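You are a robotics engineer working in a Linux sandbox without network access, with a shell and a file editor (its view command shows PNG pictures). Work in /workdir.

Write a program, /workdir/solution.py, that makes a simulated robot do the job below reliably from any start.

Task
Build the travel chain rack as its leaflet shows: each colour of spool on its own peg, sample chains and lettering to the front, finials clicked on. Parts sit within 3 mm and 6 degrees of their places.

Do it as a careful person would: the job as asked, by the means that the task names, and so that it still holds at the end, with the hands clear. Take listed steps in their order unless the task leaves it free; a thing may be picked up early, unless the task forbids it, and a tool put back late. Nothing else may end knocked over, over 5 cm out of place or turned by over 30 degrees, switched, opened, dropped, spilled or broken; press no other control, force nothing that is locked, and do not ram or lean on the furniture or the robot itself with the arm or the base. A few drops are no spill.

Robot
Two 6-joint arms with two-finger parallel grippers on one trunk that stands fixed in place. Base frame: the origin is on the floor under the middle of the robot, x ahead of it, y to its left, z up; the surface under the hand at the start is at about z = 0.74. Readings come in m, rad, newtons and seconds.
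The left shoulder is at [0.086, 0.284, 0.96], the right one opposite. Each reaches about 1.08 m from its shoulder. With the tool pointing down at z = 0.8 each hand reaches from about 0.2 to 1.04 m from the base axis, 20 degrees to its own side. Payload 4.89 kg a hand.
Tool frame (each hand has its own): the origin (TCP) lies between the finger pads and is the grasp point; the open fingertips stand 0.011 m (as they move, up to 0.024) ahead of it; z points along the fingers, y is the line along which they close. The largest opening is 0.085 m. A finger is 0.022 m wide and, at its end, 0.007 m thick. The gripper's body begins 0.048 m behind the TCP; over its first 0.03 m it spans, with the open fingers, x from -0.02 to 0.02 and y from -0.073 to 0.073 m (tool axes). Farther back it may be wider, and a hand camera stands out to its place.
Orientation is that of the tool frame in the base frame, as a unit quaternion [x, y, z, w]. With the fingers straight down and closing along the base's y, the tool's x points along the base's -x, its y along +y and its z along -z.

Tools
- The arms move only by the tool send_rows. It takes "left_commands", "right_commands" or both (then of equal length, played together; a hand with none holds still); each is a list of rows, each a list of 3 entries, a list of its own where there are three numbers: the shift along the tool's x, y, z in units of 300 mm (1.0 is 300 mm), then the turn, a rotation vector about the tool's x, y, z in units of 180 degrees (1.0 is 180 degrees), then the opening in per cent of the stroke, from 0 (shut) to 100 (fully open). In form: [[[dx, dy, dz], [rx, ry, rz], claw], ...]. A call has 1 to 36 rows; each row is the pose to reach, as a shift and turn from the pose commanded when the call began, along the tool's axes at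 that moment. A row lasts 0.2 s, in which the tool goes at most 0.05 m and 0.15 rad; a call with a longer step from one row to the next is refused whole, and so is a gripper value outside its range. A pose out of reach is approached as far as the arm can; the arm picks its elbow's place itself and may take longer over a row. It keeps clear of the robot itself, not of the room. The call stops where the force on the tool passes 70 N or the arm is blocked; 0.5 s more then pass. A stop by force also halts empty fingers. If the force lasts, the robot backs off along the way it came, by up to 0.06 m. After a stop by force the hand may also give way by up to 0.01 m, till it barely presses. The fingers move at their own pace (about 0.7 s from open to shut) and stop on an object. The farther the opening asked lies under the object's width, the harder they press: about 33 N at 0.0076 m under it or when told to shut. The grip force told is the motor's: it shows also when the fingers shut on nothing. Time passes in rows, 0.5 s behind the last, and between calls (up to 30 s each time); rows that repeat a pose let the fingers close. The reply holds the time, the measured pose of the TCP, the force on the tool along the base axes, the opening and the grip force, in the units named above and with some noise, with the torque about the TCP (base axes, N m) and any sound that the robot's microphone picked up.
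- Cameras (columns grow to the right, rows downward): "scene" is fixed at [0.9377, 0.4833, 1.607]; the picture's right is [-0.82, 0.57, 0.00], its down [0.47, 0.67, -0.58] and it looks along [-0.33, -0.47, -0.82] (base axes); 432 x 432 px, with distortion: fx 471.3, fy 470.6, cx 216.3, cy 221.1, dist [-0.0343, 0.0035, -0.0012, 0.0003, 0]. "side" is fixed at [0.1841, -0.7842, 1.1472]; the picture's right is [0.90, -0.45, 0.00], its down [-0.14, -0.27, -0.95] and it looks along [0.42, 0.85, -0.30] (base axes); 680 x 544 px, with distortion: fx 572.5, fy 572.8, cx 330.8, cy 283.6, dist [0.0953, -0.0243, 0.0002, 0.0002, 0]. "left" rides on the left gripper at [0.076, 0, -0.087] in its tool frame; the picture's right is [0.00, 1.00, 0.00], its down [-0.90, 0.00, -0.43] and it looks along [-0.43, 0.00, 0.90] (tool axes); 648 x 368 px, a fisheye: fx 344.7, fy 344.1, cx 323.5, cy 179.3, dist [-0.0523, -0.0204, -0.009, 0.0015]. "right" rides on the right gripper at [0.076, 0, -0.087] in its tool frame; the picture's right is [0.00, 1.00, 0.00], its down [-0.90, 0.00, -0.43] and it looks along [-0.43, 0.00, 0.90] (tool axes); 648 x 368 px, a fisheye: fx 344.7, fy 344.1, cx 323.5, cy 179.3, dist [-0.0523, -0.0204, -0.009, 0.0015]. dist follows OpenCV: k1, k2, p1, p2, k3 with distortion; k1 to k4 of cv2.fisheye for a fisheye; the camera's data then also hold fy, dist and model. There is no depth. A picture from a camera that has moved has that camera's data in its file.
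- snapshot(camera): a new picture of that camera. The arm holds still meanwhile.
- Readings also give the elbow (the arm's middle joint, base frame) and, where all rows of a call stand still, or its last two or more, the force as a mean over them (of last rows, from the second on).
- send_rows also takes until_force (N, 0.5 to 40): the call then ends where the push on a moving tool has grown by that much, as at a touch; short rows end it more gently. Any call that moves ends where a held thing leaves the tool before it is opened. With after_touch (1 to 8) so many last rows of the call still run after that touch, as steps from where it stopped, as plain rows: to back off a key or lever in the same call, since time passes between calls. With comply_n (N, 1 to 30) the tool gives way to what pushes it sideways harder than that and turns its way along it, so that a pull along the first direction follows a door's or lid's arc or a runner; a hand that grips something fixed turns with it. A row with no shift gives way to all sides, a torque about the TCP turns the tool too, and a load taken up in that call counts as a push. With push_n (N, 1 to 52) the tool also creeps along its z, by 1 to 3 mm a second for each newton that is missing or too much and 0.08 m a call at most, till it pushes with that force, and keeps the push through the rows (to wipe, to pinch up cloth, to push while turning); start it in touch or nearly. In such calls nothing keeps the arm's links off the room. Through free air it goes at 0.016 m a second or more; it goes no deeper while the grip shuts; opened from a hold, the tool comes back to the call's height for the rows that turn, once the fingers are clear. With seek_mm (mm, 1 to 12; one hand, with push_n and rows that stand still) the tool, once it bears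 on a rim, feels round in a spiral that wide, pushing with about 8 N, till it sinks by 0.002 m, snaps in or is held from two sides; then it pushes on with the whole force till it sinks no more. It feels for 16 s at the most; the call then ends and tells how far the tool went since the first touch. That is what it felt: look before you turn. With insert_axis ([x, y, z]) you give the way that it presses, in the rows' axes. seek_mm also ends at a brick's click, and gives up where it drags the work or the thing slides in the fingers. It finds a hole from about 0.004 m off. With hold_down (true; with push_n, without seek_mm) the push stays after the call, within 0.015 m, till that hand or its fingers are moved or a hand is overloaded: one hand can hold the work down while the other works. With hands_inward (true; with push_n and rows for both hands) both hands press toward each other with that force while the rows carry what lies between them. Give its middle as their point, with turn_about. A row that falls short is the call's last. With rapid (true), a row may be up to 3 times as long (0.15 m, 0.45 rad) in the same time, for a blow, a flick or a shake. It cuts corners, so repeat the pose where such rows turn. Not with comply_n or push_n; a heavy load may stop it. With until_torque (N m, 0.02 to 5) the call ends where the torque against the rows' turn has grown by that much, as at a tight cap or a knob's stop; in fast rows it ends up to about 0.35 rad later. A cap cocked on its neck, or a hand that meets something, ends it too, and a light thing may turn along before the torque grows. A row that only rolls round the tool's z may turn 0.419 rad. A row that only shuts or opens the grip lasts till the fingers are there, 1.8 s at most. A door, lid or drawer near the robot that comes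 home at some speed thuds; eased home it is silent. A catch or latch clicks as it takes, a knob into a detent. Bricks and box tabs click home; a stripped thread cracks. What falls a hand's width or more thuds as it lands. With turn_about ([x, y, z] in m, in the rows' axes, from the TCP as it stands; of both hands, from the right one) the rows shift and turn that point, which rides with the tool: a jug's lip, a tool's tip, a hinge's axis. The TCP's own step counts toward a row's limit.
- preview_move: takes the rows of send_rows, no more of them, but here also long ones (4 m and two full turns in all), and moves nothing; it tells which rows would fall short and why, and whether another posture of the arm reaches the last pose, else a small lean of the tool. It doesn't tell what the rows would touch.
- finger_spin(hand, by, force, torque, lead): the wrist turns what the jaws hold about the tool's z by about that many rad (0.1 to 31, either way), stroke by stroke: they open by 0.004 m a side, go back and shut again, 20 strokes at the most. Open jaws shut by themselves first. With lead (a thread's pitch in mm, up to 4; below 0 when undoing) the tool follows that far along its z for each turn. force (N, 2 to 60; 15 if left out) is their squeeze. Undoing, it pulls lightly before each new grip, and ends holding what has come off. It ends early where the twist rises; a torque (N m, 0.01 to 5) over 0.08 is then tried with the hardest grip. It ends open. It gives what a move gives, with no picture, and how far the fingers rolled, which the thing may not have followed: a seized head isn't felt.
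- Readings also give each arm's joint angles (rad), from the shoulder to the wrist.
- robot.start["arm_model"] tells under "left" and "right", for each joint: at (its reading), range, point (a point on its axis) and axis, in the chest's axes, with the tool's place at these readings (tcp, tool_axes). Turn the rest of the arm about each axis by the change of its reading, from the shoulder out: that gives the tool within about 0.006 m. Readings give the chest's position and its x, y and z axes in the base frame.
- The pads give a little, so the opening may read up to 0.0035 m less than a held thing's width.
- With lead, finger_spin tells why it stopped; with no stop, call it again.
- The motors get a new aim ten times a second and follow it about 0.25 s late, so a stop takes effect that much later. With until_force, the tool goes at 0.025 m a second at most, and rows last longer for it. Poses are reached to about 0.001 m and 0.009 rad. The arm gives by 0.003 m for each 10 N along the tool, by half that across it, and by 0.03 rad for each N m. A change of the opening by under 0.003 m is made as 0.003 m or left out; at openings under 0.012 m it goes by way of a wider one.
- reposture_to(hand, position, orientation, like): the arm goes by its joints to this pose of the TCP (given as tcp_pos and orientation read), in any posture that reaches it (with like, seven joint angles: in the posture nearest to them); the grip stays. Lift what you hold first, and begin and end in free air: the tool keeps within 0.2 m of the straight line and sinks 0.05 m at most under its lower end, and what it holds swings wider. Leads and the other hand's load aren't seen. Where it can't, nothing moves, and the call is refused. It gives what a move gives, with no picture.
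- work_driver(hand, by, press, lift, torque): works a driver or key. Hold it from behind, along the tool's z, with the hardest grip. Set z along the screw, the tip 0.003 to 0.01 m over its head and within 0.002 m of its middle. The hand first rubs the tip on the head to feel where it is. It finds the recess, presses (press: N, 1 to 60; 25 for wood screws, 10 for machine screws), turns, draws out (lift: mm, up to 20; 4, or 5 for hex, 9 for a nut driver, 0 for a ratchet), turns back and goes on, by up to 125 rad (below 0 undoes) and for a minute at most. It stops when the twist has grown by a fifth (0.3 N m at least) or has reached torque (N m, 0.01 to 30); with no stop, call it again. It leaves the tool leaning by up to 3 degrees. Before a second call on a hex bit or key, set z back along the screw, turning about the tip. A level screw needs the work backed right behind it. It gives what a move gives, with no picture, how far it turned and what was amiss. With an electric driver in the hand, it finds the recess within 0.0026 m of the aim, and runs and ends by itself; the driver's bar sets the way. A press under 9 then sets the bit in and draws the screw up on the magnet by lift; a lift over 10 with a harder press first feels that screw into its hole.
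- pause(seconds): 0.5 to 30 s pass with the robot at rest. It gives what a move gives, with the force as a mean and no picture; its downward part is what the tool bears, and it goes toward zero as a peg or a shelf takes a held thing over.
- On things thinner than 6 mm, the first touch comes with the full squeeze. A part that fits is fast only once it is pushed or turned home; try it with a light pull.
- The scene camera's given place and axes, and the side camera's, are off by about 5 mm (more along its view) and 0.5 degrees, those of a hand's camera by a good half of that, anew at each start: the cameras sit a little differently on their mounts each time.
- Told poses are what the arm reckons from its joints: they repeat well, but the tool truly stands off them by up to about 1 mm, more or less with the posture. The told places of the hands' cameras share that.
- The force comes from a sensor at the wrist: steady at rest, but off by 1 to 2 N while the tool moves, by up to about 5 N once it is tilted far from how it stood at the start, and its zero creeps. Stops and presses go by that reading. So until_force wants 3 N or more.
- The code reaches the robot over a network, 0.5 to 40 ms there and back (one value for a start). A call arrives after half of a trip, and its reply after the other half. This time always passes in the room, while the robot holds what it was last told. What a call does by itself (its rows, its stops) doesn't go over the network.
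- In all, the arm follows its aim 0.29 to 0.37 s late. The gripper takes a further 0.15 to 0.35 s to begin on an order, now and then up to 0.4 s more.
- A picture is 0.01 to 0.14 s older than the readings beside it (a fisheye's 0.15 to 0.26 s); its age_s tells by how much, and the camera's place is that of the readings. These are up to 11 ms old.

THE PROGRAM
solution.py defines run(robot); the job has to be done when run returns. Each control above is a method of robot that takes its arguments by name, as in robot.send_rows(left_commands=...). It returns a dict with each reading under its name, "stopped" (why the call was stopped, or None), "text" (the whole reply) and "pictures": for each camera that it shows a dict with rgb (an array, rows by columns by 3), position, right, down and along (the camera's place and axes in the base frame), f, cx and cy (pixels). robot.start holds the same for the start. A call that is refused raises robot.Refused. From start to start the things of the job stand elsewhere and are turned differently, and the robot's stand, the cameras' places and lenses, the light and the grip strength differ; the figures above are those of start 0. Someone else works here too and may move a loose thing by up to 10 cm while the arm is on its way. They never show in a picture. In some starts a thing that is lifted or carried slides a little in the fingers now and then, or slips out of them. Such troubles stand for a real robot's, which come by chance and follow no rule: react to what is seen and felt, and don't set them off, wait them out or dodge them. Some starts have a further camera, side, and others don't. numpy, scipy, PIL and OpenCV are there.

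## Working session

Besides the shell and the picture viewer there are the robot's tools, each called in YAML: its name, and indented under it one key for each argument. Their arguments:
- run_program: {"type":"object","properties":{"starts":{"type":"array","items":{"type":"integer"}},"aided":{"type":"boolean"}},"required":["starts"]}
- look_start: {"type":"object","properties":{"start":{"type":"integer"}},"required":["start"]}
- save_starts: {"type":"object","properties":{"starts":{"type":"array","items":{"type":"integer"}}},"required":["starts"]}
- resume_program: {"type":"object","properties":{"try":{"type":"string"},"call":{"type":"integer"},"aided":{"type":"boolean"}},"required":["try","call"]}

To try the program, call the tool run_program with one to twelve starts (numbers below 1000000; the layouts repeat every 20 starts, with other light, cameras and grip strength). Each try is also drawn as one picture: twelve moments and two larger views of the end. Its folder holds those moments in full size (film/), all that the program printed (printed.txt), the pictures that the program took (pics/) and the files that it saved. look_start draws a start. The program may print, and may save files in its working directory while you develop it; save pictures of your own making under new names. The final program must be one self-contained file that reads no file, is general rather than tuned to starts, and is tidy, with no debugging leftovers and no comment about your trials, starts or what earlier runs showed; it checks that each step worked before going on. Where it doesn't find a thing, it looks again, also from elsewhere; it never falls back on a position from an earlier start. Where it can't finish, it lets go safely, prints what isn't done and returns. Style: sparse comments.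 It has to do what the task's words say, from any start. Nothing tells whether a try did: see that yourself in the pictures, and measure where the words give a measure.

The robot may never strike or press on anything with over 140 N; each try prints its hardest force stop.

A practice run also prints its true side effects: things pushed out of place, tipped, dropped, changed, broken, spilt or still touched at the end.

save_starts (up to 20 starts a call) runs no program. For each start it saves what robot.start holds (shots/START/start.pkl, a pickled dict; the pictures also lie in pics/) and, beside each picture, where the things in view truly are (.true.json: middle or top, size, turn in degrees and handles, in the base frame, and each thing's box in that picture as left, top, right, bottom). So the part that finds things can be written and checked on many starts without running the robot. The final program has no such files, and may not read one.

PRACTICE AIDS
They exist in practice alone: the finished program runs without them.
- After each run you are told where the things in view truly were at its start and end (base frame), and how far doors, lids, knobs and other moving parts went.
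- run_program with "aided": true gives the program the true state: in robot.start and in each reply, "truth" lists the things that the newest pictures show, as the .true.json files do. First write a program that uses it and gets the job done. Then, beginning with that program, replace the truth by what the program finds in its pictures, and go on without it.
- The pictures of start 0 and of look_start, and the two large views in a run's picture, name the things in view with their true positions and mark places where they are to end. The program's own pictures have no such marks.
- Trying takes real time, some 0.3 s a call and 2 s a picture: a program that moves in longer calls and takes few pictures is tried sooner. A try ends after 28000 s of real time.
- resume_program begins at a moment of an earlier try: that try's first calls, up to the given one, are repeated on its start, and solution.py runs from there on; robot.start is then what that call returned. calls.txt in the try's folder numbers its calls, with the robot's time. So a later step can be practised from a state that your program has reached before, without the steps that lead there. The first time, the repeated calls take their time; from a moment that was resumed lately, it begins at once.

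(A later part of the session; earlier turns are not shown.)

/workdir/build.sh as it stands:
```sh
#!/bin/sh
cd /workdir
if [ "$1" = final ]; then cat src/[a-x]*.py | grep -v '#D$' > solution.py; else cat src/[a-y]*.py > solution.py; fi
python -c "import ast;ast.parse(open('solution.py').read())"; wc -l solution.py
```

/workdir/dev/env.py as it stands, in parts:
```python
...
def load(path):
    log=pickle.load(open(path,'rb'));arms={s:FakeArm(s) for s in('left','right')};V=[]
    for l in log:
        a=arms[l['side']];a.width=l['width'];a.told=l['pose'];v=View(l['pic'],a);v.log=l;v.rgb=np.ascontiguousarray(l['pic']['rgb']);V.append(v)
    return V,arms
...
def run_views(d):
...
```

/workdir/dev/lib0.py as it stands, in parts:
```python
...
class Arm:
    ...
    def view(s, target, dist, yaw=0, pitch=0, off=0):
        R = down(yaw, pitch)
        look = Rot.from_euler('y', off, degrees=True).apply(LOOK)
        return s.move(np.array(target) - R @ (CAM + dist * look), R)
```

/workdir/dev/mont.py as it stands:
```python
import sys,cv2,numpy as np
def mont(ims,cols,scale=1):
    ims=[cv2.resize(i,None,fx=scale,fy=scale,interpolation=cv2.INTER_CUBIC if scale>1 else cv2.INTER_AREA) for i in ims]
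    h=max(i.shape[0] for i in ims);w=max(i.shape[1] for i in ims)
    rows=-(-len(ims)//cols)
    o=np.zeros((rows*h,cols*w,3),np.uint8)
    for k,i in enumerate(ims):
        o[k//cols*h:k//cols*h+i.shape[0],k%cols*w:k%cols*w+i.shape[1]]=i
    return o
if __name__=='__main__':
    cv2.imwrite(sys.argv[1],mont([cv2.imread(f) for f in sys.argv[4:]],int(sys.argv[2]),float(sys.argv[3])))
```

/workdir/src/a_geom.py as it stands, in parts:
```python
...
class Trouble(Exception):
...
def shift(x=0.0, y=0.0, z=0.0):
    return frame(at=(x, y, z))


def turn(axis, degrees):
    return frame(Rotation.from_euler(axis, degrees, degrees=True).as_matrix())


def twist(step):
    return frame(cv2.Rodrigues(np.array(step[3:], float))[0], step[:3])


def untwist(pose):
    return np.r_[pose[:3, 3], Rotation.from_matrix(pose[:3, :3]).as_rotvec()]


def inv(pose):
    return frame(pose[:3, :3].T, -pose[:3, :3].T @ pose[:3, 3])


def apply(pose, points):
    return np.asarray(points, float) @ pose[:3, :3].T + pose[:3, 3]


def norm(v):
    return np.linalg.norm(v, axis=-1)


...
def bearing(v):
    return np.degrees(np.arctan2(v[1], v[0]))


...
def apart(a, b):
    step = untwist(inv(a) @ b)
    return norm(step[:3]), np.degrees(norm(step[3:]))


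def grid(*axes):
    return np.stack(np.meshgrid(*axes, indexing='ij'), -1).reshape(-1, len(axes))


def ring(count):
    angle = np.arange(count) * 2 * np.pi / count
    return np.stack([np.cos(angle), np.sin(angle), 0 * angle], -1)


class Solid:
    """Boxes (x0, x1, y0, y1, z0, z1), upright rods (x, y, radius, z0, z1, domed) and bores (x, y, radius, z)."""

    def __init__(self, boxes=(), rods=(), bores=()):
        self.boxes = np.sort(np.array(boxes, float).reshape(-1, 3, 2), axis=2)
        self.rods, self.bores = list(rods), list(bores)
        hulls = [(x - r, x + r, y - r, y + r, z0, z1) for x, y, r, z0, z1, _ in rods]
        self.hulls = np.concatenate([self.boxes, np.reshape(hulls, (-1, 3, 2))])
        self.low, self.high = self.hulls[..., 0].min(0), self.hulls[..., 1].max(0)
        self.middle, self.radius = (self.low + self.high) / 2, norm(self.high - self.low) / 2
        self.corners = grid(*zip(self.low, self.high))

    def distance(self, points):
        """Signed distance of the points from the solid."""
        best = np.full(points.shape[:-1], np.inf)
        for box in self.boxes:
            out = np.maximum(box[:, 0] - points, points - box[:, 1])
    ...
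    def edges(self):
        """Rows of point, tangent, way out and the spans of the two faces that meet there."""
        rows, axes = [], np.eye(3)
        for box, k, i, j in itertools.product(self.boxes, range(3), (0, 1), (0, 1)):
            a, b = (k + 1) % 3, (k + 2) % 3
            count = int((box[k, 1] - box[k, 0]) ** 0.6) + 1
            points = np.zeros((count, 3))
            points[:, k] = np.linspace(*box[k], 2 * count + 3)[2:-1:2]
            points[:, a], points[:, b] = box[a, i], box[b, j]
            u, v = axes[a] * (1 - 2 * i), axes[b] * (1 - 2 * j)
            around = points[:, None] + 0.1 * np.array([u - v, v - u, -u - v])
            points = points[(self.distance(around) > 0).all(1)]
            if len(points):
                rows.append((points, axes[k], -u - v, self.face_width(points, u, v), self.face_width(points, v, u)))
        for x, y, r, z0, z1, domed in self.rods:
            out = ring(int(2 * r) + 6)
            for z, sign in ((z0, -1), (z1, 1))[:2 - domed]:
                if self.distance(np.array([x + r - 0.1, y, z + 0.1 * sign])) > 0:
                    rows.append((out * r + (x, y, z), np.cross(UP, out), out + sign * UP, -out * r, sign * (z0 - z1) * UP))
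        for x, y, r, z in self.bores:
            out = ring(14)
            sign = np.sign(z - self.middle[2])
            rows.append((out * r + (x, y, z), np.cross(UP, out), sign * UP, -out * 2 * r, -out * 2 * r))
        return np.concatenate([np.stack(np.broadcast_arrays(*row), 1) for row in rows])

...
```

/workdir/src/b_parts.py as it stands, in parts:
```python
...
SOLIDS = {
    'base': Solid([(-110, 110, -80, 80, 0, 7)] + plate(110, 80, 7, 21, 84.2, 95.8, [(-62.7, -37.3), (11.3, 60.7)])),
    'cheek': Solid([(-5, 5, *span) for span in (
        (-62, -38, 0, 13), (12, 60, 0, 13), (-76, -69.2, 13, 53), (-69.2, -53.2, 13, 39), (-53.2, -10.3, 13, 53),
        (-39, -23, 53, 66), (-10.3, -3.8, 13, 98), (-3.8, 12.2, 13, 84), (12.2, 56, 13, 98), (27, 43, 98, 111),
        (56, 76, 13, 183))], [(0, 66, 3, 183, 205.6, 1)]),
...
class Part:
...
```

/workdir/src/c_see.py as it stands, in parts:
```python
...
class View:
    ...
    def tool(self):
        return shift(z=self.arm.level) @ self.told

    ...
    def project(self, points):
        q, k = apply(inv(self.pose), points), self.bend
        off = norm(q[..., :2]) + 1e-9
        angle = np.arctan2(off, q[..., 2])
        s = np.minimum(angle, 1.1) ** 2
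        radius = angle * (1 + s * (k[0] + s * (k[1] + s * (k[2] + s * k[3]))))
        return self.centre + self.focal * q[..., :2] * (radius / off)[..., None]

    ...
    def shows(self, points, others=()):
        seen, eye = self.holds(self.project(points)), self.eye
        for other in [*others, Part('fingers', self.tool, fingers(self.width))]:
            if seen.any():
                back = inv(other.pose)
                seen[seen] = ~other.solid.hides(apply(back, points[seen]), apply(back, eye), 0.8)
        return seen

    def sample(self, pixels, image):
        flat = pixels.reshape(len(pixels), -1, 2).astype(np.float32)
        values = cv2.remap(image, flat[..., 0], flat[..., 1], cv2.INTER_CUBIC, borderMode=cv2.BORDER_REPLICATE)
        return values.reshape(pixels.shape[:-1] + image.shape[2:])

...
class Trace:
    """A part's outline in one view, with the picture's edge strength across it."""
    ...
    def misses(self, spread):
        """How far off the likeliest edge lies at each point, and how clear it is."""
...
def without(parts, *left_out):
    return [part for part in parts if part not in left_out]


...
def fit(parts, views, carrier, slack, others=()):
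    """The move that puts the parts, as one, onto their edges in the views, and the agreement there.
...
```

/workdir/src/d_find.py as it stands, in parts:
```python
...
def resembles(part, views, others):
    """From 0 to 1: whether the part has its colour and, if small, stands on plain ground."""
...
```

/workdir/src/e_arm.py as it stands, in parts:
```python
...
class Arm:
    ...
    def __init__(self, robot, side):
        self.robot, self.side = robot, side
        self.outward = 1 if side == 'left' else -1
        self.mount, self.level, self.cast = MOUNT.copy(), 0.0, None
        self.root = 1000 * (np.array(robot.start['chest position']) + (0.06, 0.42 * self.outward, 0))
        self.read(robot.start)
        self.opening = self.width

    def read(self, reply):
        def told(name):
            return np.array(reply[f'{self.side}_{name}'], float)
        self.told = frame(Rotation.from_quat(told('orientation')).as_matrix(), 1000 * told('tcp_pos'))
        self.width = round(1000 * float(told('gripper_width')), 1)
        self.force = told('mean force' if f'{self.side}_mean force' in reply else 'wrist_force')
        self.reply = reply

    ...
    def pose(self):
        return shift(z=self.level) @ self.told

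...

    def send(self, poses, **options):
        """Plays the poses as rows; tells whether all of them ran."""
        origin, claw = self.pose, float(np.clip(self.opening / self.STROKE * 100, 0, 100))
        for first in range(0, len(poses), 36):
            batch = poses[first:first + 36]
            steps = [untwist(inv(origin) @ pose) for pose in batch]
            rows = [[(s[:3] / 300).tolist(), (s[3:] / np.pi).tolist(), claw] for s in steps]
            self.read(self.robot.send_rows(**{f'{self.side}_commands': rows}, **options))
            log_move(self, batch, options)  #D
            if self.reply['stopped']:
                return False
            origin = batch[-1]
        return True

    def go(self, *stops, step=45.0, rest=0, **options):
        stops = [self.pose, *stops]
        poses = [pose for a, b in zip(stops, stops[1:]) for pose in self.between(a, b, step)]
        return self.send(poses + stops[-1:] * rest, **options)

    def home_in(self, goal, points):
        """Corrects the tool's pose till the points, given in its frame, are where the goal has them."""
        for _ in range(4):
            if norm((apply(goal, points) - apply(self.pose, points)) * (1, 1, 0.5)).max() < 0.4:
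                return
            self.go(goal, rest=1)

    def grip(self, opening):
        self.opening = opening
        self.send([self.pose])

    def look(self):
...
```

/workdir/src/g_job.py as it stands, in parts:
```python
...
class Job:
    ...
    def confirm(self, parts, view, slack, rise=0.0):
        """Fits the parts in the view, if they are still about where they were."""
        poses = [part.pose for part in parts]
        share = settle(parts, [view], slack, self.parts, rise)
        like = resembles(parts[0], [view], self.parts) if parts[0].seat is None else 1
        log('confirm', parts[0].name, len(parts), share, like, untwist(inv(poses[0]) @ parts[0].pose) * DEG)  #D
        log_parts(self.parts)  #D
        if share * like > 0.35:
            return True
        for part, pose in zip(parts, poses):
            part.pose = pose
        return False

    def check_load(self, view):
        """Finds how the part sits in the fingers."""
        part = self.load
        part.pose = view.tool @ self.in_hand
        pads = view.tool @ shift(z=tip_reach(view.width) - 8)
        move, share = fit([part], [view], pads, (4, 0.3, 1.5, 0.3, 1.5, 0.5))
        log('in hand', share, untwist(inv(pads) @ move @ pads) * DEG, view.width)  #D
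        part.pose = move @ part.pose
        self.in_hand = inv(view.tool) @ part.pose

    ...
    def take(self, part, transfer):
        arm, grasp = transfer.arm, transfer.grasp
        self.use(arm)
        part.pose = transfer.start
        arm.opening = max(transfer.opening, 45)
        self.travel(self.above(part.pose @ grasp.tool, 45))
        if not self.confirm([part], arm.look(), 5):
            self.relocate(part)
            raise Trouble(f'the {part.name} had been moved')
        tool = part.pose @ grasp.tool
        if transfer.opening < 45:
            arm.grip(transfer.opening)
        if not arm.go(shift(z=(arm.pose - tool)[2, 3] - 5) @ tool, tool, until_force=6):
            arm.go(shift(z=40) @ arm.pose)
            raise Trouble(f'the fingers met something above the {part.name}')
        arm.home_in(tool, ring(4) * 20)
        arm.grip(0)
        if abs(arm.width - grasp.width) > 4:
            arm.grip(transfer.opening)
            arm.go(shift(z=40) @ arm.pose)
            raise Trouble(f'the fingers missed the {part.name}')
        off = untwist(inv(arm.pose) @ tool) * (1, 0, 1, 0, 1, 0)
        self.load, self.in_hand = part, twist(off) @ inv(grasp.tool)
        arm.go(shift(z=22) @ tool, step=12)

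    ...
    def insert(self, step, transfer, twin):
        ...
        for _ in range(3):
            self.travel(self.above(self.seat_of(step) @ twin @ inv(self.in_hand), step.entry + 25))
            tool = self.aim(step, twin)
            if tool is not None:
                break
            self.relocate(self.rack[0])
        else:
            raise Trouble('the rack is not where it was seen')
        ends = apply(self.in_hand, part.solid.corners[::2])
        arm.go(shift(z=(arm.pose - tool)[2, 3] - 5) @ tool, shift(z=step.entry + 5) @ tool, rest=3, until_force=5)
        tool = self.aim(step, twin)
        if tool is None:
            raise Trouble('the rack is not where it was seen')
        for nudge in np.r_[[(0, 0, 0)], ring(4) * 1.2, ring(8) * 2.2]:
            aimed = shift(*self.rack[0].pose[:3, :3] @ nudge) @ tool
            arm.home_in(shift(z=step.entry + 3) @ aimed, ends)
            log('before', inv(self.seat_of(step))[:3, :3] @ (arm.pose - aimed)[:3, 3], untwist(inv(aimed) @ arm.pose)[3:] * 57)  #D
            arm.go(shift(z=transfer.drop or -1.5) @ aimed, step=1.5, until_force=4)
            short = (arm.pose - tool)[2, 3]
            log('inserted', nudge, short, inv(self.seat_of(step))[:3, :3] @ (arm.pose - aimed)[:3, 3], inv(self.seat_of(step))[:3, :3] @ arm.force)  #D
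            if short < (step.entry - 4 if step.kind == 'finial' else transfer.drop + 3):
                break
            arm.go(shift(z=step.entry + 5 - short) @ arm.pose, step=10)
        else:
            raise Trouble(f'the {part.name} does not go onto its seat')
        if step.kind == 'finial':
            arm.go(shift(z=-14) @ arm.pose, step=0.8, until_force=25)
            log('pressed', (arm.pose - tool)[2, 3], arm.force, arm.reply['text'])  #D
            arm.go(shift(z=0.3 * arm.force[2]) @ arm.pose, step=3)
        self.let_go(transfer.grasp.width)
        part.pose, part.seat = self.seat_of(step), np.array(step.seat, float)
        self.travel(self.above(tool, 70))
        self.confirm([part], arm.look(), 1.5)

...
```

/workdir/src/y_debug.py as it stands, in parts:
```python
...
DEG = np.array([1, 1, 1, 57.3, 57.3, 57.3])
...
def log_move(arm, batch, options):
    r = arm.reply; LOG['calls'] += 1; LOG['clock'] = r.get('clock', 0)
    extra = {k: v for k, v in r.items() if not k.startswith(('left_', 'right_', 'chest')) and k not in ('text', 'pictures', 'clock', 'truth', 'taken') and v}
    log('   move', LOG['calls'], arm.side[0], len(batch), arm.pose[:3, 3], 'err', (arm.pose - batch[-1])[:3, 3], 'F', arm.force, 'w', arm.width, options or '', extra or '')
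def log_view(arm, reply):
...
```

View /workdir/v/a.png

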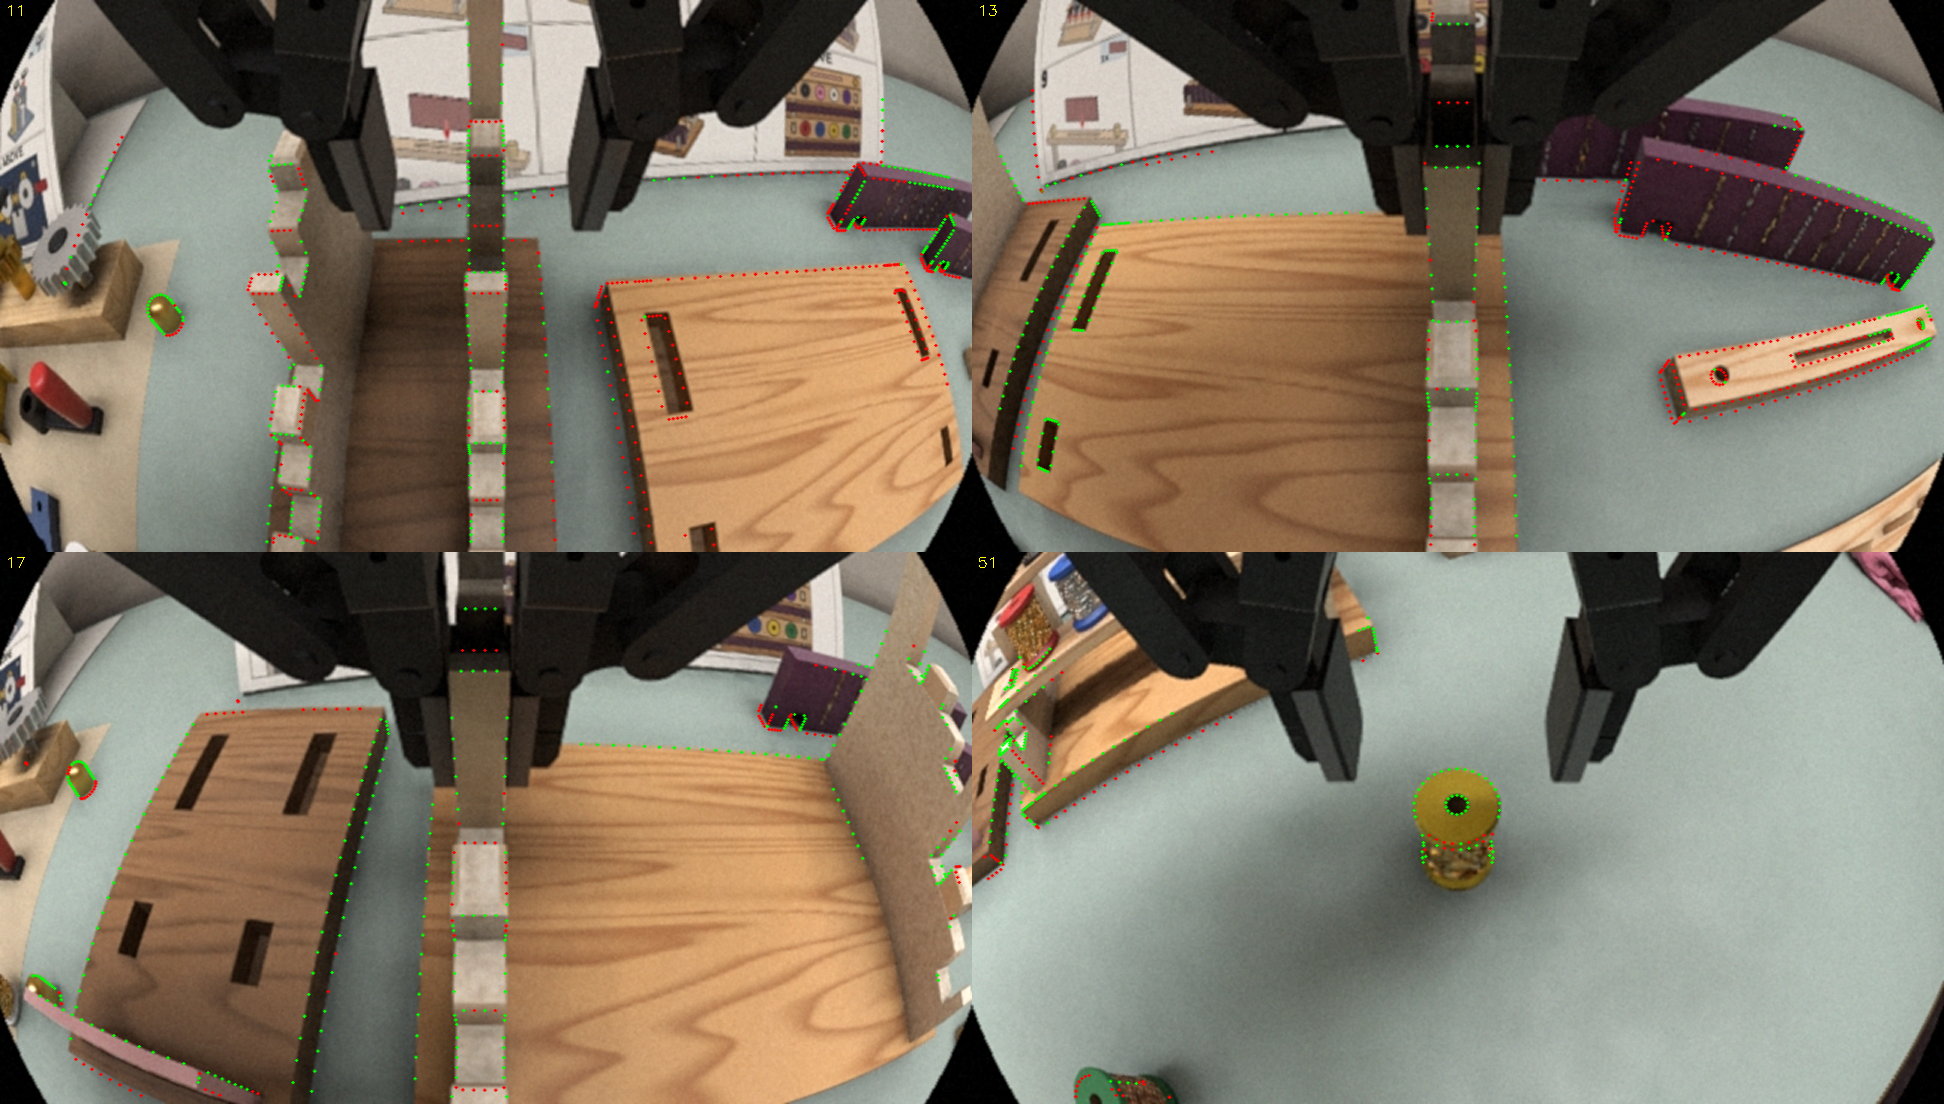

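```bash
cd /workdir && export OMP_NUM_THREADS=1 && cat > dev/ch.py <<'E'
from env import *
ims=[]
for r in('009_start18','009_start5','009_start1'):
    V=run_views(r);best=[]
    for i,v in enumerate(V[:26]):
        for p in v.parts:
            if p.kind=='cheek':
                e=apply(inv(p.pose),v.eye);pts=apply(p.pose,[(np.sign(e[0])*6,-31,66),(np.sign(e[0])*6,35,111)])
                if v.shows(pts,without(v.parts,p)).all() and abs(e[0])>60: best.append((norm(e-(0,0,80))**2/abs(e[0]),i,p,np.sign(e[0])))
    for _,i,p,sg in sorted(best,key=lambda b:b[0])[:1]:
        v=V[i];mv,a=fit([p],[v],p.pose,(3,3,2,0,0,1),v.parts);P=mv@p.pose;print(r,i,_,a)
        g=np.stack(np.broadcast_arrays(sg*5.,np.arange(-80,80,.25)[None],np.arange(120,30,-.25)[:,None]),-1)
        im=v.sample(v.project(apply(P,g)),v.rgb)[...,::-1].copy()
        for b in p.solid.boxes:
            for y in b[1]:
                for z in b[2]: cv2.circle(im,(int((y+80)*4),int((120-z)*4)),1,(0,0,255),-1)
        ims.append(im)
log=pickle.load(open('runs/005_start0/log.pkl','rb'))
ims+=[cv2.rotate(log[k]['pic']['rgb'][...,::-1],cv2.ROTATE_180) for k in (8,9,10)]
cv2.imwrite('v/a.png',mont(ims,3))
E
python dev/ch.py
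```

```text
009_start18 16 284.81239143303475 0.81252295
009_start5 16 282.3548796730753 0.77199334
009_start1 16 281.4549143366491 0.8316982
```

View /workdir/v/a.png

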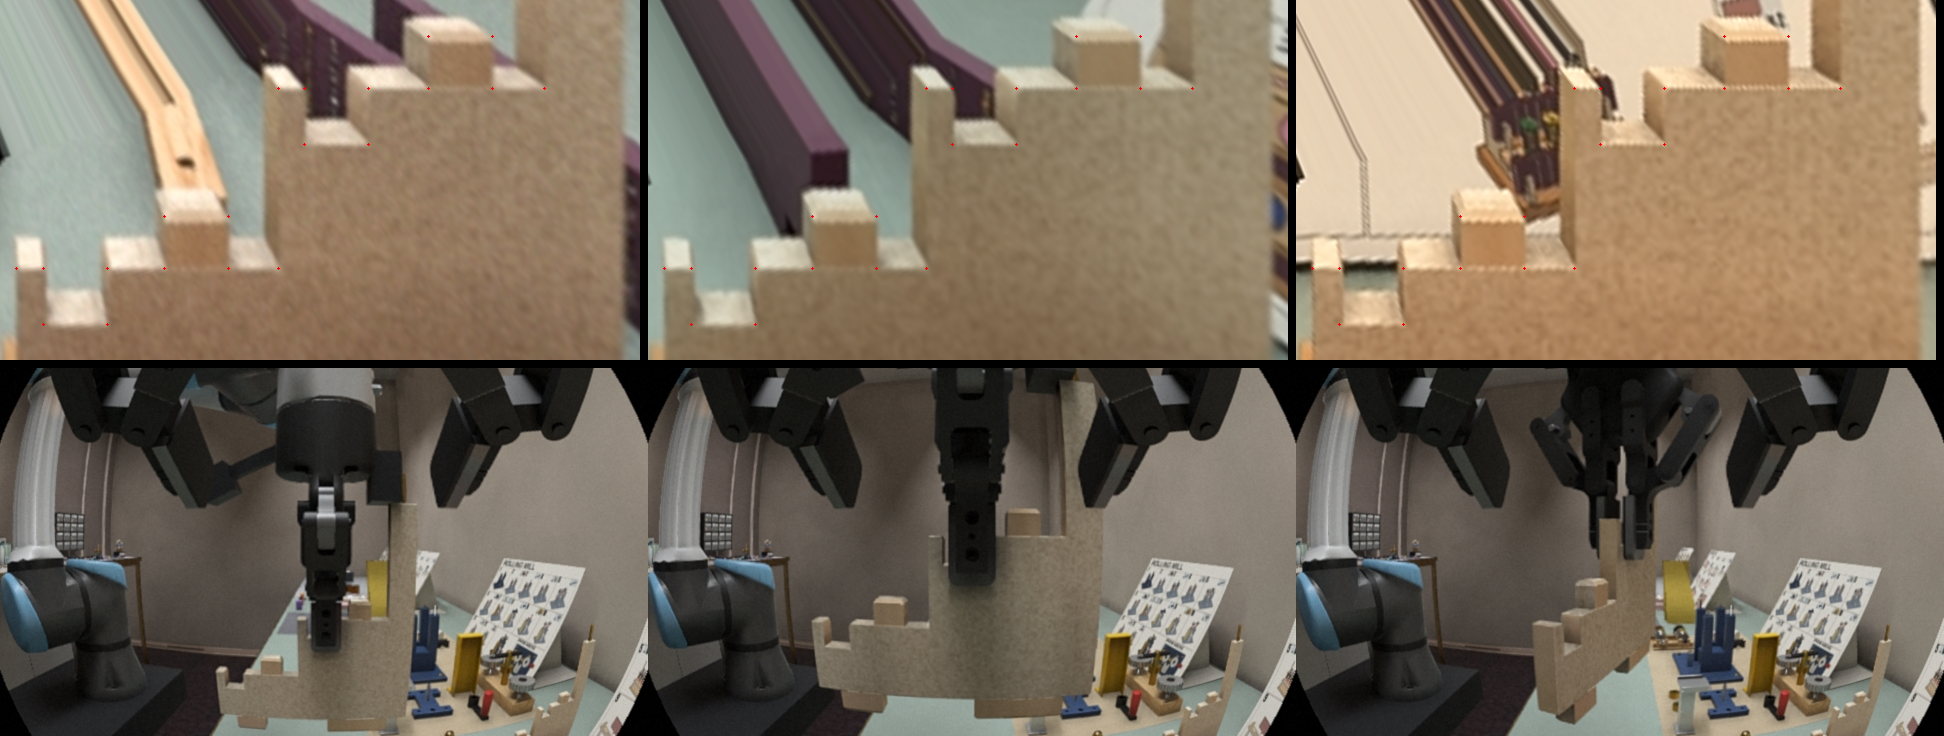

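```bash
cd /workdir && export OMP_NUM_THREADS=1 && cat > dev/ch2.py <<'E'
from env import *
B=[(-5, 5, *span) for span in ((-62, -38, 0, 13), (12, 60, 0, 13), (-76, -69.2, 13, 53), (-69.2, -53.2, 13, 39), (-53.2, -10.3, 13, 53),(-10.3, -3.8, 13, 98), (-3.8, 12.2, 13, 84), (12.2, 56, 13, 98),(56, 76, 13, 183))]
R=[(0, 66, 3, 183, 205.6, 1)]
def mk(c,drop=False):
    S=Solid(B+[(-5,5,-39,-23,53,66-c),(-5,5,27,43,98,111-c),(c-5,5-c,-39+c,-23-c,66-c,66),(c-5,5-c,27+c,43-c,111-c,111)],R)
    if drop:
        z=S.edges[:,0,2];y=S.edges[:,0,1];S.edges=S.edges[~(((abs(y+31)<8.1)&(abs(z-65)<2))|((abs(y-35)<8.1)&(abs(z-110)<2)))]
    return S
VV=[run_views(r) for r in('009_start18','009_start5','009_start1')]
res={}
for name,S in (('old',SOLIDS['cheek']),('c1.5',mk(1.5)),('drop',mk(1.5,True))):
    out=[]
    for V in VV:
        for i in (12,16):
            v=V[i];p=min([p for p in v.parts if p.kind=='cheek'],key=lambda p:norm(p.middle-v.tool[:3,3]))
            piv=shift(0,10,70);P=p.pose@piv;P=shift(*P[:3,3])@turn('z',bearing(P[:,0]))@inv(piv)
            mv,a=fit([Part('cheek',P,S)],[v],P@piv,(0.3,4,1.5,1.5,.3,.5))
            d=untwist(inv(P)@mv@P)*DEG;out.append(np.r_[d[1:4],a])
            if name=='drop':
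                t=Trace(v,Part('cheek',P@shift(0,0,0),S),4);mv,a=fit([Part('cheek',P,S)],[v],P@piv,(0.3,4,0.1,0,.3,.5));t=Trace(v,Part('cheek',mv@P,S),4);m,c=t.misses(2.5)
                for row,mm,cc,pl,st in zip(t.rows,m,c,t.pull,t.strength.max(1)):
                    if abs(row[1,0])>.9: res.setdefault(tuple(row[0,1:].round()),[]).append((mm/(pl@P[:3,1]),st))
    print(name,*out)
for k in sorted(res): print([int(x) for x in k],len(res[k]),np.median(res[k],0),np.std(res[k],0)[0].round(2))
E
python dev/ch2.py
```

```text
old [-1.88  0.38 -1.48  0.85] [-0.24  0.45 -0.1   0.8 ] [-1.39  0.86 -0.86  0.81] [-2.05  1.46 -0.4   0.86] [-0.78  0.39 -0.49  0.8 ] [-0.79  0.22 -0.56  0.82]
c1.5 [0.85 1.26 0.33 0.78] [-0.23  0.19 -0.65  0.67] [ 0.37  0.9  -0.16  0.72] [-0.13  0.84  0.03  0.71] [ 1.84 -0.37  0.39  0.63] [ 1.35 -0.47 -0.02  0.68]
drop [ 0.38  0.66 -0.15  0.84] [0.29 0.27 0.04 0.87] [ 0.46  0.86 -0.01  0.83] [-0.18  0.73 -0.03  0.78] [-0.91  0.32 -0.58  0.79] [-1.27  0.48 -0.57  0.79]
[-69, 53] 24 [0.01 3.53] 0.46
[-53, 53] 24 [0.12 2.24] 0.49
[-10, 98] 24 [0.32 4.37] 0.26
[-4, 98] 24 [-0.53  3.55] 0.28
[12, 98] 24 [0.57 2.68] 0.47
```

```bash
cd /workdir && awk '/== plan pink/{f=1} /== plan white/{f=0} f' runs/009_start18/log.txt | cut -c1-210; grep -m2 stopped runs/009_start18/log.txt | cut -c1-420
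```

```text
324s v30 == plan pink spool left cost 0.05 site [0.00 0.00 28.0] lean 0/0 open 49 drop 0 roll -0/43 stretch 553/689
328s v30    move 201 l 13 [551.5 -24.2 826.1] err [-0.22 0.54 0.29] F [0.25 -0.33 -0.77] w 49.20  {"left joints allow a turn about the tool's z of": [2.967, -2.967]}
328s v31 confirm pink spool 1 0.84 0.65 [2.2 -0.13 -0.00 0.00 0.00 -0.00]
331s v31    move 203 l 2 [554.1 -26.2 780.5] err [0.53 -0.25 -0.31] F [0.80 -0.20 -0.80] w 49.20 {'until_force': 6} {"left joints allow a turn about the tool's z of": [2.967, -2.967]}
332s v31    move 204 l 2 [553.3 -25.4 780.6] err [-0.27 0.55 -0.21] F [0.50 -0.80 -1.0] w 49.20  {"left joints allow a turn about the tool's z of": [2.967, -2.967]}
333s v31    move 205 l 2 [554.1 -26.4 781.0] err [0.53 -0.45 0.19] F [0.20 -0.40 -1.2] w 49.20  {"left joints allow a turn about the tool's z of": [2.967, -2.967]}
334s v31    move 206 l 2 [553.2 -25.7 781.0] err [-0.37 0.25 0.19] F [0.30 -0.10 -1.1] w 49.20  {"left joints allow a turn about the tool's z of": [2.967, -2.967]}
335s v31    move 207 l 2 [553.2 -25.7 781.0] err [-0.37 0.25 0.19] F [0.30 -0.30 -1.3] w 49.20  {"left joints allow a turn about the tool's z of": [2.967, -2.967]}
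337s v31    move 208 l 1 [553.5 -26.0 781.0] err [0.30 -0.30 0.00] F [0.18 -0.33 -1.0] w 26.40  {"left joints allow a turn about the tool's z of": [2.967, -2.967]}
338s v31    move 209 l 2 [553.5 -25.7 802.3] err [-0.07 0.25 -0.51] F [0.00 0.00 -1.7] w 26.40  {"left joints allow a turn about the tool's z of": [2.967, -2.967]}
341s v31    move 210 l 13 [730.7 28.8 948.5] err [-0.17 0.04 -0.49] F [0.22 -0.57 -1.1] w 26.40  {"left joints allow a turn about the tool's z of": [2.269, -3.665]}
341s v32 in hand 0.78 [-0.43 0.00 -0.48 0.04 0.87 -0.00] 26.40
341s v32 confirm base 6 0.89 1 [0.06 -0.46 -0.04 0.00 0.00 -0.09]
341s v32 confirm shelf 1 0.89 1 [0.07 -0.11 0.00 0.00 0.00 -0.03]
344s v32    move 212 l 5 [730.6 28.6 929.0] err [0.58 -0.60 0.54] F [0.33 -0.45 -0.91] w 26.40 {'until_force': 5} {"left joints allow a turn about the tool's z of": [2.269, -3.665]}
344s v33 in hand 0.75 [-0.03 -0.01 0.02 0.02 0.12 -0.00] 26.40
344s v33 confirm base 6 0.88 1 [0.12 0.07 0.35 0.00 0.00 0.04]
344s v33 confirm shelf 1 0.89 1 [-0.02 0.05 -0.00 -0.00 -0.00 0.05]
346s v33    move 214 l 2 [730.1 29.6 926.5] err [0.02 0.43 -0.33] F [0.30 -0.40 -0.70] w 26.40  {"left joints allow a turn about the tool's z of": [2.269, -3.665]}
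347s v33    move 215 l 2 [730.1 29.7 926.4] err [0.02 0.53 -0.43] F [0.30 -0.70 -0.70] w 26.40  {"left joints allow a turn about the tool's z of": [2.269, -3.665]}
348s v33    move 216 l 2 [730.1 28.3 927.4] err [0.02 -0.87 0.57] F [0.40 -0.50 -0.90] w 26.40  {"left joints allow a turn about the tool's z of": [2.269, -3.665]}
349s v33    move 217 l 2 [729.8 29.8 926.2] err [-0.28 0.63 -0.63] F [0.30 -0.50 -0.60] w 26.40  {"left joints allow a turn about the tool's z of": [2.269, -3.665]}
349s v33 before [-0.61 -0.31 28.7] [-0.15 -0.25 -0.07]
354s v33    move 218 l 21 [730.4 29.1 897.4] err [0.32 -0.07 1.4] F [-0.30 -0.10 0.20] w 26.40 {'until_force': 4} {'stopped': "stopped in row 21 (left hand): the force on the tool changed by as much as was aske
354s v33 inserted [0.00 0.00 0.00] -0.13 [0.05 0.33 -0.13] [0.12 -0.29 0.20]
355s v33    move 219 l 1 [730.4 29.1 897.4] err [0.00 0.00 0.00] F [-0.22 -0.17 -0.36] w 33.30  {"left joints allow a turn about the tool's z of": [2.269, -3.665]}
356s v33    move 220 l 2 [730.4 29.1 927.5] err [0.00 -0.00 0.10] F [0.00 -0.30 -1.1] w 33.30  {"left joints allow a turn about the tool's z of": [2.269, -3.665]}
358s v33    move 221 l 7 [730.1 29.3 967.1] err [0.02 0.13 -0.43] F [0.32 -0.25 -1.1] w 33.30  {"left joints allow a turn about the tool's z of": [2.269, -3.665]}
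358s v34 confirm pink spool 1 0.88 1 [-0.14 0.11 -0.00 -0.00 -0.00 0.00]
102s v13    move 44 l 12 [696.4 -80.1 851.4] err [0.53 -0.44 15.3] F [0.80 0.00 1.0] w 10.40 {'until_force': 4} {'stopped': "stopped in row 5 (left hand): the force on the tool changed by as much as was asked; the commanded pose now lies on the row's line, as far along as the tool got", "left joints allow a turn about the tool's z of": [3.491, -2.618], 'stopped in row 5 (left hand)': "the force on the tool changed by
108s v13    move 50 l 12 [696.2 -81.1 851.9] err [0.41 -0.24 15.8] F [0.30 0.10 0.70] w 10.40 {'until_force': 4} {'stopped': "stopped in row 5 (left hand): the force on the tool changed by as much as was asked; the commanded pose now lies on the row's line, as far along as the tool got", "left joints allow a turn about the tool's z of": [3.491, -2.618], 'stopped in row 5 (left hand)': "the force on the tool changed b
```

```bash
cd /workdir && export OMP_NUM_THREADS=1 && cat > dev/ed.py <<'E'
def sub(path, *pairs):
    p='/workdir/src/'+path; s=open(p).read()
    for a,b in zip(pairs[::2],pairs[1::2]):
        if isinstance(a,tuple):
            i=s.index(a[0]); j=s.index(a[1],i) if a[1] else len(s); s=s[:i]+b+s[j:]
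        else:
            assert s.count(a)==1,(s.count(a),a); s=s.replace(a,b)
    open(p,'w').write(s)
E
python - <<'E'
import sys;sys.path.insert(0,'dev')
from ed import sub
sub('a_geom.py','''    """Boxes (x0, x1, y0, y1, z0, z1), upright rods (x, y, radius, z0, z1, domed) and bores (x, y, radius, z)."""

    def __init__(self, boxes=(), rods=(), bores=()):
        self.boxes = np.sort(np.array(boxes, float).reshape(-1, 3, 2), axis=2)
''','''    """Boxes (x0, x1, y0, y1, z0, z1), upright rods (x, y, radius, z0, z1, domed) and bores (x, y, radius, z).

    Blunt boxes have chamfers in place of edges."""

    def __init__(self, boxes=(), rods=(), bores=(), blunt=()):
        self.boxes = np.sort(np.array([*boxes, *blunt], float).reshape(-1, 3, 2), axis=2)
        self.sharp = self.boxes[:len(boxes)]
''',"itertools.product(self.boxes, range(3)","itertools.product(self.sharp, range(3)")
sub('b_parts.py',("    'cheek': Solid(","    'shelf'"),'''    'cheek': Solid([(-5, 5, y0, y1, 13, top) for y0, y1, top in (
        (-76, -69.2, 53), (-69.2, -53.2, 39), (-53.2, -10.2, 53), (-10.2, -4, 98), (-4, 12.4, 84), (12.4, 56, 98),
        (56, 76, 183))], [(0, 66, 3, 183, 205.6, 1)],
        blunt=[(-5, 5, *span) for span in ((-62, -38, 0, 13), (12, 60, 0, 13), (-39, -23, 53, 66), (27, 43, 98, 111))]),
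''')
sub('e_arm.py',"        self.opening = self.width\n","        self.opening, self.commanded = self.width, self.told\n",
("    def send(","    def go("),'''    def send(self, poses, **options):
        """Plays the poses as rows; tells whether all of them ran."""
        claw = float(np.clip(self.opening / self.STROKE * 100, 0, 100))
        poses = [shift(z=-self.level) @ pose for pose in poses]
        for first in range(0, len(poses), 36):
            batch = poses[first:first + 36]
            steps = [untwist(inv(self.commanded) @ pose) for pose in batch]
            rows = [[(s[:3] / 300).tolist(), (s[3:] / np.pi).tolist(), claw] for s in steps]
            self.read(self.robot.send_rows(**{f'{self.side}_commands': rows}, **options))
            log_move(self, batch, options)  #D
            # the commanded pose is not told: it is reckoned, and drawn toward the measured one
            if self.reply['stopped'] or max(np.divide(apart(batch[-1], self.told), (3, 1.5))) > 1:
                self.commanded = self.told
                return False
            self.commanded = batch[-1] @ twist(0.3 * untwist(inv(batch[-1]) @ self.told))
        return True

''',("    def home_in(","    def grip("),"","        self.send([self.pose])\n","        self.send([shift(z=self.level) @ self.commanded])\n")
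sub('y_debug.py',"if not k.startswith(('left_', 'right_', 'chest'))","if not k.startswith(('left', 'right', 'chest', 'stopped in'))","extra = {k: v for","extra = {k: str(v).replace('the force on the tool changed by as much as was asked; the commanded pose now lies on the row\\'s line, as far along as the tool got', 'touch')[:150] for","(arm.pose - batch[-1])","(arm.told - batch[-1])")
sub('g_job.py',"        arm.home_in(tool, ring(4) * 20)\n","",
"        ends = apply(self.in_hand, part.solid.corners[::2])\n","",
"        like = resembles(parts[0], [view], self.parts) if parts[0].seat is None else 1\n","        like = resembles(parts[0], [view], self.parts) if parts[0].seat is None and parts[0].kind != 'spool' else 1\n",
("        move, share = fit([part], [view], pads","        part.pose = move @ part.pose"),'''        move, share = fit([part], [view], pads, (2, 0.3, 1, 0.3, 0, 0.5))
        slid, better = fit([part], [view], pads, (8, 0.3, 6, 0.3, 6, 0.5))
        log('in hand', share, untwist(inv(pads) @ move @ pads) * DEG, better, untwist(inv(pads) @ slid @ pads) * DEG, view.width)  #D
        if better > share + 0.07:
            move = slid
''',
("        for nudge in np.r_","        if step.kind == 'finial':"),'''        across = turn('z', bearing(tool[:, 1]) - 90)
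        nudges, centre, lowest = grid(np.arange(-5, 6), np.arange(-2, 3), [0]) * 1.2, np.zeros(3), step.entry
        for _ in range(20):
            k = norm((nudges - centre) * (1, 1.6, 0)).argmin()
            nudge, nudges = nudges[k], np.delete(nudges, k, 0)
            aimed = shift(*apply(across, nudge)) @ tool
            arm.go(shift(z=step.entry + 4) @ aimed, shift(z=transfer.drop or -2.5) @ aimed, step=1.5, until_force=6)
            short = (arm.pose - tool)[2, 3]
            log('inserted', nudge, short, inv(across)[:3, :3] @ (arm.pose - aimed)[:3, 3], untwist(inv(aimed) @ arm.pose)[3:] * 57, inv(across)[:3, :3] @ arm.force)  #D
            if short < (step.entry - 2.5 if step.kind == 'finial' else transfer.drop + 3):
                break
            if short < lowest - 0.7:
                centre, lowest = nudge, short
            arm.go(shift(z=step.entry + 5 - short) @ arm.pose, step=10)
        else:
            raise Trouble(f'the {part.name} does not go onto its seat')
''')
E
./build.sh
```

```text
1302 solution.py
```

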